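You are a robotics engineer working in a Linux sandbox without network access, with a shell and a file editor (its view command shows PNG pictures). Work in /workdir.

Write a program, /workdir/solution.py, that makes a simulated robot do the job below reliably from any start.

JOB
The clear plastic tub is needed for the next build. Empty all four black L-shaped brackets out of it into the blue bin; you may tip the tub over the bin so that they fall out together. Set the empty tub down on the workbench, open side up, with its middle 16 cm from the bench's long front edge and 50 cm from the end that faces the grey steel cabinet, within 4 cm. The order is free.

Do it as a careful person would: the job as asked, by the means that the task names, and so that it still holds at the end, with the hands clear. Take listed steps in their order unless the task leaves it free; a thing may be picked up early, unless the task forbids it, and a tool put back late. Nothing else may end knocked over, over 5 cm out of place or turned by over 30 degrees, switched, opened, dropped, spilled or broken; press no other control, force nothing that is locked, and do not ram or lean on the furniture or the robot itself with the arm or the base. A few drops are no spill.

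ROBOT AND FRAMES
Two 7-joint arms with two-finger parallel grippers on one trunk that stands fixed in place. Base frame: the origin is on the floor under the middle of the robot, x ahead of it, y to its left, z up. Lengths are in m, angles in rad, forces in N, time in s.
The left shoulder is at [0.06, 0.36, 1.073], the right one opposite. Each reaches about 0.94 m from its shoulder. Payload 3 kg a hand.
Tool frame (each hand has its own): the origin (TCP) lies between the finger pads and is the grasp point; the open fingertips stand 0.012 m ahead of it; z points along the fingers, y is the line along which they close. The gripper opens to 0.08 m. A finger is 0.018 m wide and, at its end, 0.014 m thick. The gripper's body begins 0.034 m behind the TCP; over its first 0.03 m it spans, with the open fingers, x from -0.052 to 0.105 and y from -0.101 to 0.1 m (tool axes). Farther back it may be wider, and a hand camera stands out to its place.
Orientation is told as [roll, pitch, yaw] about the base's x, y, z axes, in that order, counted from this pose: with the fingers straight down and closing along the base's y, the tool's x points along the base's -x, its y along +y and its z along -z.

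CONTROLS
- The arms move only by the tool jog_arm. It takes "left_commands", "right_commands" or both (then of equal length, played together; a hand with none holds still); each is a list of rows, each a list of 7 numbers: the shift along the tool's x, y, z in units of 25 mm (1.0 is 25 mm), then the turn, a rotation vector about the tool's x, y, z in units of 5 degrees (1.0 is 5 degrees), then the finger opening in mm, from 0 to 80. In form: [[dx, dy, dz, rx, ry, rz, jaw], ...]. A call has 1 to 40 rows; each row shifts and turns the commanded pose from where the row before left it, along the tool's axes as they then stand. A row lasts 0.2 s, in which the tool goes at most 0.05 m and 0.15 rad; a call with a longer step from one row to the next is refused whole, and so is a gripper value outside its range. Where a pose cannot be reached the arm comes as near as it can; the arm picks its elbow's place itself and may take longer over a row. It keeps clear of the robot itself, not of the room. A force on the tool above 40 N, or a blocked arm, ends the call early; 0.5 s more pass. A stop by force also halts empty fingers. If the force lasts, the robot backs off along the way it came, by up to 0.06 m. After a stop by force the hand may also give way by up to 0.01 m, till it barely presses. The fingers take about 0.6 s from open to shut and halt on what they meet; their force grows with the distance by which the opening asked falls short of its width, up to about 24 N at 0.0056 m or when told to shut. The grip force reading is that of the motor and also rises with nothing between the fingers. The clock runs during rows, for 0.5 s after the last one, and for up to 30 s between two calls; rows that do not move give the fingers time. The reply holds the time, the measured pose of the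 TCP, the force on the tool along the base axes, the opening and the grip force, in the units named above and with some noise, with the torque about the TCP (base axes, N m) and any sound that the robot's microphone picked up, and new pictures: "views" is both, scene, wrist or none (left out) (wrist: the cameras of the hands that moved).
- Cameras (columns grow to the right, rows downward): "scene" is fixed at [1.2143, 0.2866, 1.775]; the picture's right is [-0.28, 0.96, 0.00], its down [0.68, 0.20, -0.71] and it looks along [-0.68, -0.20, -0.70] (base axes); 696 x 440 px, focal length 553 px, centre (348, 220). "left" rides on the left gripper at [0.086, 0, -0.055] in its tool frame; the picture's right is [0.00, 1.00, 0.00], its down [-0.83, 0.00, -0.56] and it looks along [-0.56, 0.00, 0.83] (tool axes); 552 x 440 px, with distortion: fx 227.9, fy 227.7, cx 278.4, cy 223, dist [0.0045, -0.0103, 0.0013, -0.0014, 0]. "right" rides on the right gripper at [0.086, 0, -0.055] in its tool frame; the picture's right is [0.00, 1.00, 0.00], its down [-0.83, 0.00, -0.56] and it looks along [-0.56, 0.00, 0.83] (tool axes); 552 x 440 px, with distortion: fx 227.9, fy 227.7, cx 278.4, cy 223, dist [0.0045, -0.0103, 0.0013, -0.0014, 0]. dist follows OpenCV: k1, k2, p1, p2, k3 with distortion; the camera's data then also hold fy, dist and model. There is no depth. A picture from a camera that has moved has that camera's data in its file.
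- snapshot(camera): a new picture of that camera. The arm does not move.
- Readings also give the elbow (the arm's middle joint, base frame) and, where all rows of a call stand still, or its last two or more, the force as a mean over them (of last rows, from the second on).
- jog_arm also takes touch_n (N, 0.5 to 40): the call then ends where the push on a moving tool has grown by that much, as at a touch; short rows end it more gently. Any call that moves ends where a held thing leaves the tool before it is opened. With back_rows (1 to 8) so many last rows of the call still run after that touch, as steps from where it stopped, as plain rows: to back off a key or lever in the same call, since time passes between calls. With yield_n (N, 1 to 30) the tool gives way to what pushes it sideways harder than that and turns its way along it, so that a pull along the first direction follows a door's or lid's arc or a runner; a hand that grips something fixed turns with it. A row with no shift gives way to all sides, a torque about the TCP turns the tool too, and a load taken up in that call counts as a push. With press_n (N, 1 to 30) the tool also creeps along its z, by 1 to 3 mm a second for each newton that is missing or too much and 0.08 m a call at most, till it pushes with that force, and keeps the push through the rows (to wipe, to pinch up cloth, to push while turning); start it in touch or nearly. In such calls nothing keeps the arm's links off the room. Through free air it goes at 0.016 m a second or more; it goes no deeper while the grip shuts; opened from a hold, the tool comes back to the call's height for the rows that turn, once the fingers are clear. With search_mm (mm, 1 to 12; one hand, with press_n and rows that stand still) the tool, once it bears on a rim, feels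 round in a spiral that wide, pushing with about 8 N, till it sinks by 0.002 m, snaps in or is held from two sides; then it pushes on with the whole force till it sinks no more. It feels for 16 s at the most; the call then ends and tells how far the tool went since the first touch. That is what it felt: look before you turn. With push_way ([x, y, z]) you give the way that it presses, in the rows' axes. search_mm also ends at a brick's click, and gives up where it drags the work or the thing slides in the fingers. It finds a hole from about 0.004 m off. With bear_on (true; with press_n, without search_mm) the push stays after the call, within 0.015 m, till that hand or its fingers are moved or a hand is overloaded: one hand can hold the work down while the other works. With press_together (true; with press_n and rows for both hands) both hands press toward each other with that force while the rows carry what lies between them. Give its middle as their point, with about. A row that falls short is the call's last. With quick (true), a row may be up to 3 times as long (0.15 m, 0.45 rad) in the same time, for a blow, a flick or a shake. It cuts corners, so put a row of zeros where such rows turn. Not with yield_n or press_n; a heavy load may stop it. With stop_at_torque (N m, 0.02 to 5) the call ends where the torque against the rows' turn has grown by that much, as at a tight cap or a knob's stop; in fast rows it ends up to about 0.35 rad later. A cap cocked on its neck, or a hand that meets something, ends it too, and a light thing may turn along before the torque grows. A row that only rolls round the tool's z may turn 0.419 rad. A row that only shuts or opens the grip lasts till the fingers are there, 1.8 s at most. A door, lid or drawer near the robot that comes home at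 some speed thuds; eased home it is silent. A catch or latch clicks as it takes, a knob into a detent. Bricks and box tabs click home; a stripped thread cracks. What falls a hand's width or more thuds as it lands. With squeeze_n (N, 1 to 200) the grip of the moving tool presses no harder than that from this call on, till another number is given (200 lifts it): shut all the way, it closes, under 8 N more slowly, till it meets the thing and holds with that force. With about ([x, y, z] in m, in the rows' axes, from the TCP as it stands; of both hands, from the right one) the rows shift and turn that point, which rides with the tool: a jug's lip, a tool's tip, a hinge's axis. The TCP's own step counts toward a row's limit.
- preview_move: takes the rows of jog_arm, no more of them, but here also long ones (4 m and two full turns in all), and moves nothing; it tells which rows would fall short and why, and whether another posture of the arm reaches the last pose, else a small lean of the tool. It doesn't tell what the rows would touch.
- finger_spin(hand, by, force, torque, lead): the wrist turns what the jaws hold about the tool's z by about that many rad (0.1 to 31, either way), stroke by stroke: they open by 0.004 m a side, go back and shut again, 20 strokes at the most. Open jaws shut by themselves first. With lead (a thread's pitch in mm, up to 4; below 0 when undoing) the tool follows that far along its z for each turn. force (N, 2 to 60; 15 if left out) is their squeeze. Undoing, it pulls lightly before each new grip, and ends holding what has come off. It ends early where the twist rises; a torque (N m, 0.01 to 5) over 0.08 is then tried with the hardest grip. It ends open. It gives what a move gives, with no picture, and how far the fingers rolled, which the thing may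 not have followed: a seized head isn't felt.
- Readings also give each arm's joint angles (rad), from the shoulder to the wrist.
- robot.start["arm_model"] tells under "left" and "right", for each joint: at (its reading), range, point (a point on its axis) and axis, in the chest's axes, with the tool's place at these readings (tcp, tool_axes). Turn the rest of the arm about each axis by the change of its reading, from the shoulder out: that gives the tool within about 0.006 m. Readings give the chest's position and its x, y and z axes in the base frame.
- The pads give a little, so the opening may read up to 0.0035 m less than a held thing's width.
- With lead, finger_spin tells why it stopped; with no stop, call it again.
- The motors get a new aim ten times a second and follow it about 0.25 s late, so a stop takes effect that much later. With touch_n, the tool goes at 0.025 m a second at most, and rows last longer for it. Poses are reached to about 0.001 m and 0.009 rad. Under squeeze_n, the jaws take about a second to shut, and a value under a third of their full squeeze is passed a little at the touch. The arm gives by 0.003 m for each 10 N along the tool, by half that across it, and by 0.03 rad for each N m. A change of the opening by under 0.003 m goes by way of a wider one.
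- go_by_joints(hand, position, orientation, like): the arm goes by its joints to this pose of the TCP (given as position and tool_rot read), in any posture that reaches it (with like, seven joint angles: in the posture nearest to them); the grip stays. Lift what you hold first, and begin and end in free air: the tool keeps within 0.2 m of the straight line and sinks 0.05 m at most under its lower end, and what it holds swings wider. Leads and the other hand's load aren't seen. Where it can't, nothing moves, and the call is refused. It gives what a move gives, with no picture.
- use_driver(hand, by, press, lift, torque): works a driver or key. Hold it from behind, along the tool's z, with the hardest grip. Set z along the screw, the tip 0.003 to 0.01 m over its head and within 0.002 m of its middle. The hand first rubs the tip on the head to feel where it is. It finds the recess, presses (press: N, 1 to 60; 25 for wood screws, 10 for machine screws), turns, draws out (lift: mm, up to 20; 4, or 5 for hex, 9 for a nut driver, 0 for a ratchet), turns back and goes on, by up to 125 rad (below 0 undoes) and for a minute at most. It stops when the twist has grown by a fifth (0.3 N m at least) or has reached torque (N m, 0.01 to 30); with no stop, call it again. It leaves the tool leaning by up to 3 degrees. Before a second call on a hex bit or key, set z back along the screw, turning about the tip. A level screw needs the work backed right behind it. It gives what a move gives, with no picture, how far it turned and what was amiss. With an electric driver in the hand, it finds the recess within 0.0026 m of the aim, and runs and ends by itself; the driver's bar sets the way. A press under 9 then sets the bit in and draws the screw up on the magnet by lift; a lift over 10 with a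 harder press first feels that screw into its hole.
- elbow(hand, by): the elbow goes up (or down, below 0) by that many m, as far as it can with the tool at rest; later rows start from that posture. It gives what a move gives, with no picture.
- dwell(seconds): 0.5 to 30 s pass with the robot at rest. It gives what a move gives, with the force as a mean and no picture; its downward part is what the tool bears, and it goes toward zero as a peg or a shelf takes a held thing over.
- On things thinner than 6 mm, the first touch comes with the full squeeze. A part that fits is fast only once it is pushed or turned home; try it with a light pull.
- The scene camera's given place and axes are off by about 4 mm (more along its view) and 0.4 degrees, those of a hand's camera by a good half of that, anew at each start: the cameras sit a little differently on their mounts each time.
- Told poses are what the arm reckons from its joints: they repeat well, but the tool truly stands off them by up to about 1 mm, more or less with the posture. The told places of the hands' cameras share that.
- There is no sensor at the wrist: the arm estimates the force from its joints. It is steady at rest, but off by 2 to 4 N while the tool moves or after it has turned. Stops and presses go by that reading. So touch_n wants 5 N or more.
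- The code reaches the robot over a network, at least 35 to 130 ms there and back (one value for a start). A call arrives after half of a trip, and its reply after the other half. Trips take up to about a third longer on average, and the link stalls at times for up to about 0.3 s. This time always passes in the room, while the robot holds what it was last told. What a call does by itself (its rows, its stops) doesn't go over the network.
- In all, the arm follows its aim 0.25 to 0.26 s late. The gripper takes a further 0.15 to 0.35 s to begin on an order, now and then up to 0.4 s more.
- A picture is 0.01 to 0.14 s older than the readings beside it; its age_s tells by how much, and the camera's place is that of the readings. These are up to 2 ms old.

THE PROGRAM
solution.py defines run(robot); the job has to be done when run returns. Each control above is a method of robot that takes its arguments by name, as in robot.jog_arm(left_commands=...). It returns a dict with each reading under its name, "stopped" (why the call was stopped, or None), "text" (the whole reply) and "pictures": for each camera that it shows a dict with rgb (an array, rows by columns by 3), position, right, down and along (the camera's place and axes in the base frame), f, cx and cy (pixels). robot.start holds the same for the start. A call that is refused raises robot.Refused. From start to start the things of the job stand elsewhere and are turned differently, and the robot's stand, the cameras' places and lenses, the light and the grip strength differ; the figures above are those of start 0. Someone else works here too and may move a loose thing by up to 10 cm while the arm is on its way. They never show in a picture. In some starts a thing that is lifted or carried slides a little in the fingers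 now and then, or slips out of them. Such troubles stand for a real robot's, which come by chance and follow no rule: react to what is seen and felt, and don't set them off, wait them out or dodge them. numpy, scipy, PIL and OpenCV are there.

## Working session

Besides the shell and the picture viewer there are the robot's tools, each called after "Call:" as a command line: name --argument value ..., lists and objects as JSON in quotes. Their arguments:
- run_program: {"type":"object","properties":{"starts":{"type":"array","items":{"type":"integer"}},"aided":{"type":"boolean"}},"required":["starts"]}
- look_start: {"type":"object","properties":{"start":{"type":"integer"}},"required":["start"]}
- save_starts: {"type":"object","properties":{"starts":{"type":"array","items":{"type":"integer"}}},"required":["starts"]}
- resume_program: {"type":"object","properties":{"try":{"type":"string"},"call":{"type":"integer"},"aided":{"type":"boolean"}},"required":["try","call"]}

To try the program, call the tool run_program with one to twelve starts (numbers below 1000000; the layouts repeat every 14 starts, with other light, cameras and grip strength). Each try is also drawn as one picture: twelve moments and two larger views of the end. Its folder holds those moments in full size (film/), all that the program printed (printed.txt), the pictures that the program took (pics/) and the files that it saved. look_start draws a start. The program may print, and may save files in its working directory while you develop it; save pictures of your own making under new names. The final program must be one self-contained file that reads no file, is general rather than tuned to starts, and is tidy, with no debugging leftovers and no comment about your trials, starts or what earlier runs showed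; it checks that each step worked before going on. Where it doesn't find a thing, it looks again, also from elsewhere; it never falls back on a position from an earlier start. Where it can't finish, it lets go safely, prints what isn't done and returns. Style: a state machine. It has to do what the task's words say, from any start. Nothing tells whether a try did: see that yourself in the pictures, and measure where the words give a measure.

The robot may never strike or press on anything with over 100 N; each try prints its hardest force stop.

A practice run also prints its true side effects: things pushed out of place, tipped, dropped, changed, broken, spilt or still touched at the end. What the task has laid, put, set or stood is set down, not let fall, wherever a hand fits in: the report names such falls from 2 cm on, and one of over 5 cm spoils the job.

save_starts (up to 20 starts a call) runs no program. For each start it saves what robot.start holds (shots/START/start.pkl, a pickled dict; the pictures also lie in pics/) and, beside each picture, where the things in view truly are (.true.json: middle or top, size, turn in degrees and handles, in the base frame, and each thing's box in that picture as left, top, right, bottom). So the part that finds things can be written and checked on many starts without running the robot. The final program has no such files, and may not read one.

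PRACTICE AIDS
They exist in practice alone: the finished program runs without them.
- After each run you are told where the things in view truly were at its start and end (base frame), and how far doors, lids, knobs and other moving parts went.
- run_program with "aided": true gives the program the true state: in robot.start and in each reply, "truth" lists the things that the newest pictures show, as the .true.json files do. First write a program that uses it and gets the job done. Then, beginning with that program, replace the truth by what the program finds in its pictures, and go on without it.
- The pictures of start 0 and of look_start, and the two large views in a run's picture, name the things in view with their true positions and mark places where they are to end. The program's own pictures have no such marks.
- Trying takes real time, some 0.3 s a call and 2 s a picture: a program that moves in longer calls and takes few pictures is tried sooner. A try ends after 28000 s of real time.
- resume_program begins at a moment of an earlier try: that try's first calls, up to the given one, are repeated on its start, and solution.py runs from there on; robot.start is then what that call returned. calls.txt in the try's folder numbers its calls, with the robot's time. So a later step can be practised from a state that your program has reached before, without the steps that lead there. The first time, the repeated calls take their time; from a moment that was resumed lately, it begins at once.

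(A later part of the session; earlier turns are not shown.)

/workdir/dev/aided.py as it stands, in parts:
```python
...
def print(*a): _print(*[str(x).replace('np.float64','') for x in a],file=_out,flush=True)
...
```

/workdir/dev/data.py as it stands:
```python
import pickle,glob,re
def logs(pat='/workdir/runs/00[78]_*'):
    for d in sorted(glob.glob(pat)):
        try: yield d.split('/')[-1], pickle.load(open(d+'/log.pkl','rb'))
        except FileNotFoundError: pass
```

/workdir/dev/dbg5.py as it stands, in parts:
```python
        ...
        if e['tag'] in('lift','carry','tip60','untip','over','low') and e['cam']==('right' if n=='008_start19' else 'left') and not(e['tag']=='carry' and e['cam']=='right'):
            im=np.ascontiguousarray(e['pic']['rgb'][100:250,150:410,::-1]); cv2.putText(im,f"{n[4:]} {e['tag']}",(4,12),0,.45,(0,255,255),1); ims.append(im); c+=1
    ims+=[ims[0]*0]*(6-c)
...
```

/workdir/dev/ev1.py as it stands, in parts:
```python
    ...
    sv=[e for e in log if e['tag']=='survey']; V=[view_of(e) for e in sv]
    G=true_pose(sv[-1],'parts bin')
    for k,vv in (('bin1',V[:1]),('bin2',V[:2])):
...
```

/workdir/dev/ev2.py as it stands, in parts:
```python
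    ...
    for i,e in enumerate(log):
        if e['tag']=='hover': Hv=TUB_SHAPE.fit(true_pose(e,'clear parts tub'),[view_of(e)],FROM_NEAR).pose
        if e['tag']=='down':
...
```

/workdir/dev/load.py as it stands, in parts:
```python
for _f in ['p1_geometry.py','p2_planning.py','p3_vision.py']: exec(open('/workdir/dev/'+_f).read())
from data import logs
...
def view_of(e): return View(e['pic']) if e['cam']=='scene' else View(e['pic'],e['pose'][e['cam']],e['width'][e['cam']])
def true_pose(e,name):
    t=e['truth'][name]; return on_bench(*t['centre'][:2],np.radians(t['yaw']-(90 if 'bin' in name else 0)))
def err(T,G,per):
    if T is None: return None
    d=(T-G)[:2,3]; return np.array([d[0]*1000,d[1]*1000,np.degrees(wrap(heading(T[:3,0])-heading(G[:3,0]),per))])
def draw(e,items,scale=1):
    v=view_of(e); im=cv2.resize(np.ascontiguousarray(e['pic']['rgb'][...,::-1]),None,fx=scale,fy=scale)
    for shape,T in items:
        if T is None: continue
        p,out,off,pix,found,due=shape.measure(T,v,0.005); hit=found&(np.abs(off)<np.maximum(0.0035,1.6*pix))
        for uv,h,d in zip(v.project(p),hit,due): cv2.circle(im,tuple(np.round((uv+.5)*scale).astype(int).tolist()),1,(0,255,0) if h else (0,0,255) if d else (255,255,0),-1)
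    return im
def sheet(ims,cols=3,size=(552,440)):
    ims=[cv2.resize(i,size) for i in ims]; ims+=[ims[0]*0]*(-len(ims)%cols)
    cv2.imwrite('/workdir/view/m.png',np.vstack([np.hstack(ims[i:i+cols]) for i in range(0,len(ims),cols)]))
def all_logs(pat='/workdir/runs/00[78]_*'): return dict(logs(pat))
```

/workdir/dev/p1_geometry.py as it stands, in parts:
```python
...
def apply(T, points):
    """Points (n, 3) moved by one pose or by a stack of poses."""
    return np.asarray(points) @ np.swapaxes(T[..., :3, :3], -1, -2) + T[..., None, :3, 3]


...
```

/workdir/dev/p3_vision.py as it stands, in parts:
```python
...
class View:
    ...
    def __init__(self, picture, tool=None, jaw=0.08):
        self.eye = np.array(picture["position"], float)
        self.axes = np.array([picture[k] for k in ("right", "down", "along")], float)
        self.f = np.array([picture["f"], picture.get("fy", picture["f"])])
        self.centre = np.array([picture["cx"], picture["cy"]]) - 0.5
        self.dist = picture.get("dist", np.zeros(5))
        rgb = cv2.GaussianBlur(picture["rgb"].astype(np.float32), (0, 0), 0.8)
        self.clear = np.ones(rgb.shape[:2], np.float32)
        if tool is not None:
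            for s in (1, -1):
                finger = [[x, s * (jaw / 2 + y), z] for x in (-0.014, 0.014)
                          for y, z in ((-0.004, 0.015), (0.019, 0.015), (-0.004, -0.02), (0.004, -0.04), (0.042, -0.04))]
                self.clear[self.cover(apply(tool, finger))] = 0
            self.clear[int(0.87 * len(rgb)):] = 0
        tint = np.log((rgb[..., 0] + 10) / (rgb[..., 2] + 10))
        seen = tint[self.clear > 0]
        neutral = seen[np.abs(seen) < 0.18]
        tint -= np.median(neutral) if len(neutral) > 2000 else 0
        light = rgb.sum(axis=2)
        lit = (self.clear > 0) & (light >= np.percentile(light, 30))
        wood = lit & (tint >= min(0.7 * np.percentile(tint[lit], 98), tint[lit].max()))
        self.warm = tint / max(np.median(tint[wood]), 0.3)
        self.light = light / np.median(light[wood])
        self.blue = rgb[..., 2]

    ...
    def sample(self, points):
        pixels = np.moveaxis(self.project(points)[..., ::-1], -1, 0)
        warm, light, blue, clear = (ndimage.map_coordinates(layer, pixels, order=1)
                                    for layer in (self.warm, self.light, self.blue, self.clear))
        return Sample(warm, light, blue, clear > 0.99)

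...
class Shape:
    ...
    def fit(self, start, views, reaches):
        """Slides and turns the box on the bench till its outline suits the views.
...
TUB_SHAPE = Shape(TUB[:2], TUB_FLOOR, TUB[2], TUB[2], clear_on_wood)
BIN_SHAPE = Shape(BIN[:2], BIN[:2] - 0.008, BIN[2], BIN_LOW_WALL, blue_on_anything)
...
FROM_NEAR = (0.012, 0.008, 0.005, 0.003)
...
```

```bash
cd /workdir/dev; grep -n '!!' /workdir/runs/007_start9/notes.txt /workdir/runs/006_start3/notes.txt /workdir/runs/008_start19/notes.txt; cat > dbg6.py <<'E'
exec(open('load.py').read())
L=all_logs(); ims=[]
for e in L['007_start9'][4:10]:
    t=e['truth']['clear parts tub']; print(e['tag'],t['centre'],t['yaw'],'clear parts tub' in e['fresh'],np.round(e['pose']['left'][:3,3],3))
    im=draw(e,[(TUB_SHAPE,true_pose(e,'clear parts tub'))]); cv2.putText(im,f"{e['tag']}",(4,16),0,.6,(0,255,255),2); ims.append(im)
sheet(ims,3,(460,367))
E
python3 dbg6.py
```

```text
/workdir/runs/007_start9/notes.txt:15:  !! TUB MOVED down [0.713 0.182] [0.78, 0.19, 0.926] 15.0
/workdir/runs/008_start19/notes.txt:15:  !! TUB MOVED down [ 0.665 -0.198] [0.652, -0.276, 0.926] -18.0
/workdir/runs/008_start19/notes.txt:17:  !! TUB MOVED hover [ 0.652 -0.276] [0.643, -0.282, 0.926] -25.0
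hover [0.803, 0.288, 0.926] 86.0 True [0.734 0.292 1.094]
down [0.803, 0.288, 0.926] 86.0 True [0.734 0.293 0.934]
lift [0.803, 0.289, 1.084] 87.0 True [0.735 0.293 1.094]
carry [0.713, 0.029, 1.069] -14.0 True [0.731 0.094 1.079]
carry [0.713, 0.029, 1.069] -14.0 True [0.731 0.094 1.079]
tip60 [0.889, 0.024, 1.157] -35.0 True [0.88  0.08  1.195]grep: /workdir/runs/006_start3/notes.txt: No such file or directory
```

View /workdir/view/m.png

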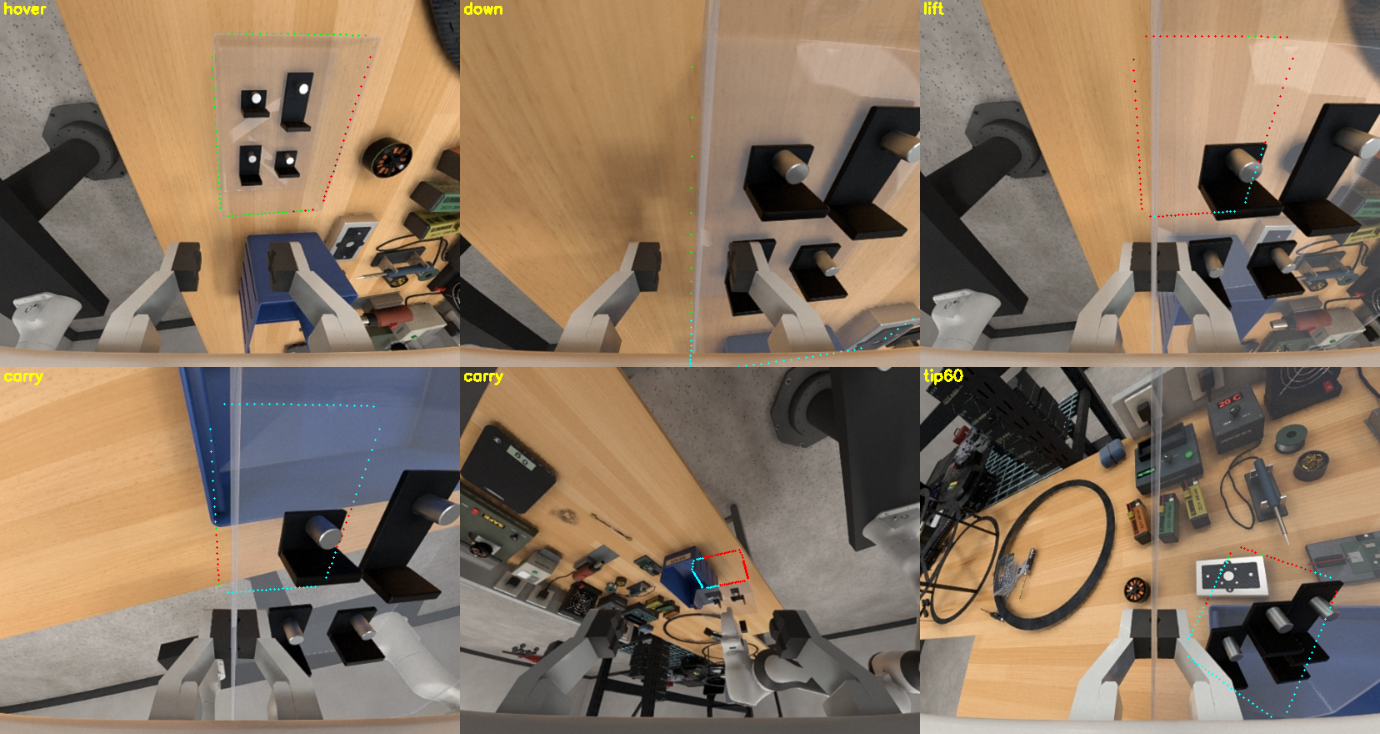

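```bash
cd /workdir/dev; cat > dbg7.py <<'E'
exec(open('load.py').read())
np.set_printoptions(linewidth=220,suppress=True,precision=2)
src=open('p3_vision.py').read().replace("        self.blue = rgb","        self.ref=np.median(tint[wood]); self.neut=np.median(neutral) if len(neutral) > 2000 else np.nan; self.lref=np.median(light[wood])\n        self.blue = rgb"); exec(src)
L=all_logs(); R={}; B=[]; D={}
for n,log in L.items():
    per={}
    for e in log:
        if e['cam']=='scene' or e['tag'] in('tip60','tip125'): continue
        v=view_of(e); R.setdefault(e['tag'],[]).append((v.ref,v.neut,v.lref)); per.setdefault(e['cam'],[]).append(v.ref)
        if e['cam']=='right' and e['tag'] in('survey','carry'):
            G=true_pose(e,'parts bin'); f=BIN_SHAPE.fit(G,[v],FROM_NEAR); B.append([*err(f.pose,G,np.pi),f.support,f.share])
        if e['tag'] in('hover','set') or (e['tag']=='survey' and e['cam']=='left'):
            G=true_pose(e,'clear parts tub'); g=np.stack(np.meshgrid(np.arange(-.085,.085,.002),np.arange(-.058,.058,.002),[0.004]),-1).reshape(-1,3)
            s=v.sample(apply(G,g)); full=e['truth'][[k for k in e['truth'] if 'bracket' in k][0]]['centre']; full=np.linalg.norm(np.array(full[:2])-G[:2,3])<.07
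            D.setdefault((e['tag'],bool(full)),[]).append([((s.light<t)&s.clear).sum()*.04 for t in(.15,.25,.35,.45)])
for k,v in R.items(): print(k,np.nanpercentile(v,[0,10,50,100],axis=0).T.round(2).tolist())
B=np.array(B); print('bin from rest: survey',np.abs(B[::2]).max(0),B[::2].min(0)[3:],'carry',np.abs(B[1::2]).max(0),B[1::2].min(0)[3:],'diff',np.abs(B[1::2]-B[::2]).max(0)[:3])
for k,v in D.items(): print(k,len(v),np.min(v,0),np.max(v,0))
P=[]
for i in range(20):
    s=pickle.load(open(f'/workdir/shots/{i}/start.pkl','rb')); P.append([*s['left_position'],*s['right_position']])
print(np.min(P,0),np.max(P,0))
E
python3 dbg7.py; grep -h touch /workdir/runs/00[78]*/notes.txt | sort | uniq -c | sort -k4 -n | awk '{printf "%s %s x%s; ",$3,$4,$1}'
```

```text
end [[0.47, 0.49, 0.51, 0.52], [-0.06, -0.05, 0.01, 0.13], [341.75, 387.1, 422.2, 528.48]]
survey [[0.46, 0.48, 0.51, 0.65], [-0.08, -0.06, 0.03, 0.12], [349.64, 407.69, 452.88, 556.29]]
hover [[0.43, 0.48, 0.5, 0.59], [-0.07, -0.05, 0.01, 0.16], [353.7, 397.25, 466.0, 580.09]]
down [[0.3, 0.4, 0.51, 0.69], [-0.04, -0.01, 0.05, 0.13], [297.47, 326.56, 406.38, 545.73]]
lift [[0.44, 0.49, 0.52, 0.7], [-0.11, -0.05, 0.01, 0.12], [363.11, 379.63, 450.42, 536.36]]
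carry [[0.48, 0.5, 0.53, 0.77], [-0.08, -0.07, -0.0, 0.11], [360.36, 387.74, 444.19, 569.84]]
untip [[0.5, 0.53, 0.55, 0.81], [-0.11, -0.08, -0.01, 0.1], [343.19, 376.52, 445.72, 497.68]]
over [[0.45, 0.49, 0.52, 0.64], [-0.07, -0.05, 0.02, 0.14], [311.03, 368.27, 417.44, 543.86]]
low [[0.38, 0.47, 0.51, 0.61], [-0.06, -0.03, 0.03, 0.17], [281.09, 330.63, 367.81, 515.23]]
set [[0.44, 0.49, 0.51, 0.61], [-0.07, -0.05, 0.02, 0.16], [347.86, 393.91, 415.8, 546.58]]
bin [[0.45, 0.49, 0.51, 0.54], [-0.07, -0.06, 0.0, 0.13], [385.38, 413.67, 457.36, 625.47]]
final [[0.49, 0.5, 0.53, 0.6], [-0.08, -0.07, -0.01, 0.14], [358.64, 390.73, 472.05, 559.52]]
bin from rest: survey [ 6.78 13.55  1.92 44.55  1.  ] [35.22  0.85] carry [ 6.85 13.55  1.58 44.35  1.  ] [28.32  0.66] diff [1.59 2.04 1.22]
('survey', True) 20 [ 0.2  21.52 31.08 37.52] [27.56 42.68 50.44 56.28]
('hover', True) 20 [ 4.04 27.6  39.68 44.68] [45.92 54.04 59.6  64.16]
('set', False) 38 [0. 0. 0. 0.] [0. 0. 0. 0.]
('hover', False) 21 [0. 0. 0. 0.] [0. 0. 0. 0.]
[ 0.4   0.28  1.24  0.41 -0.14  1.25] [ 0.6   0.45  1.35  0.55 -0.03  1.34]
True -0.0009 x1; True -0.0008 x2; True -0.0007 x2; True -0.0005 x2; True -0.0004 x5; True -0.0002 x1; True -0.0001 x3; True 0.0 x1; True 0.0001 x2; True 0.0002 x2; True 0.0003 x4; True 0.0004 x2; True 0.0005 x2; True 0.0006 x3; True 0.0007 x1; True 0.0008 x1; True 0.0011 x1; True 0.0017 x1; True 0.0027 x1; True 0.0069 x1; 
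```

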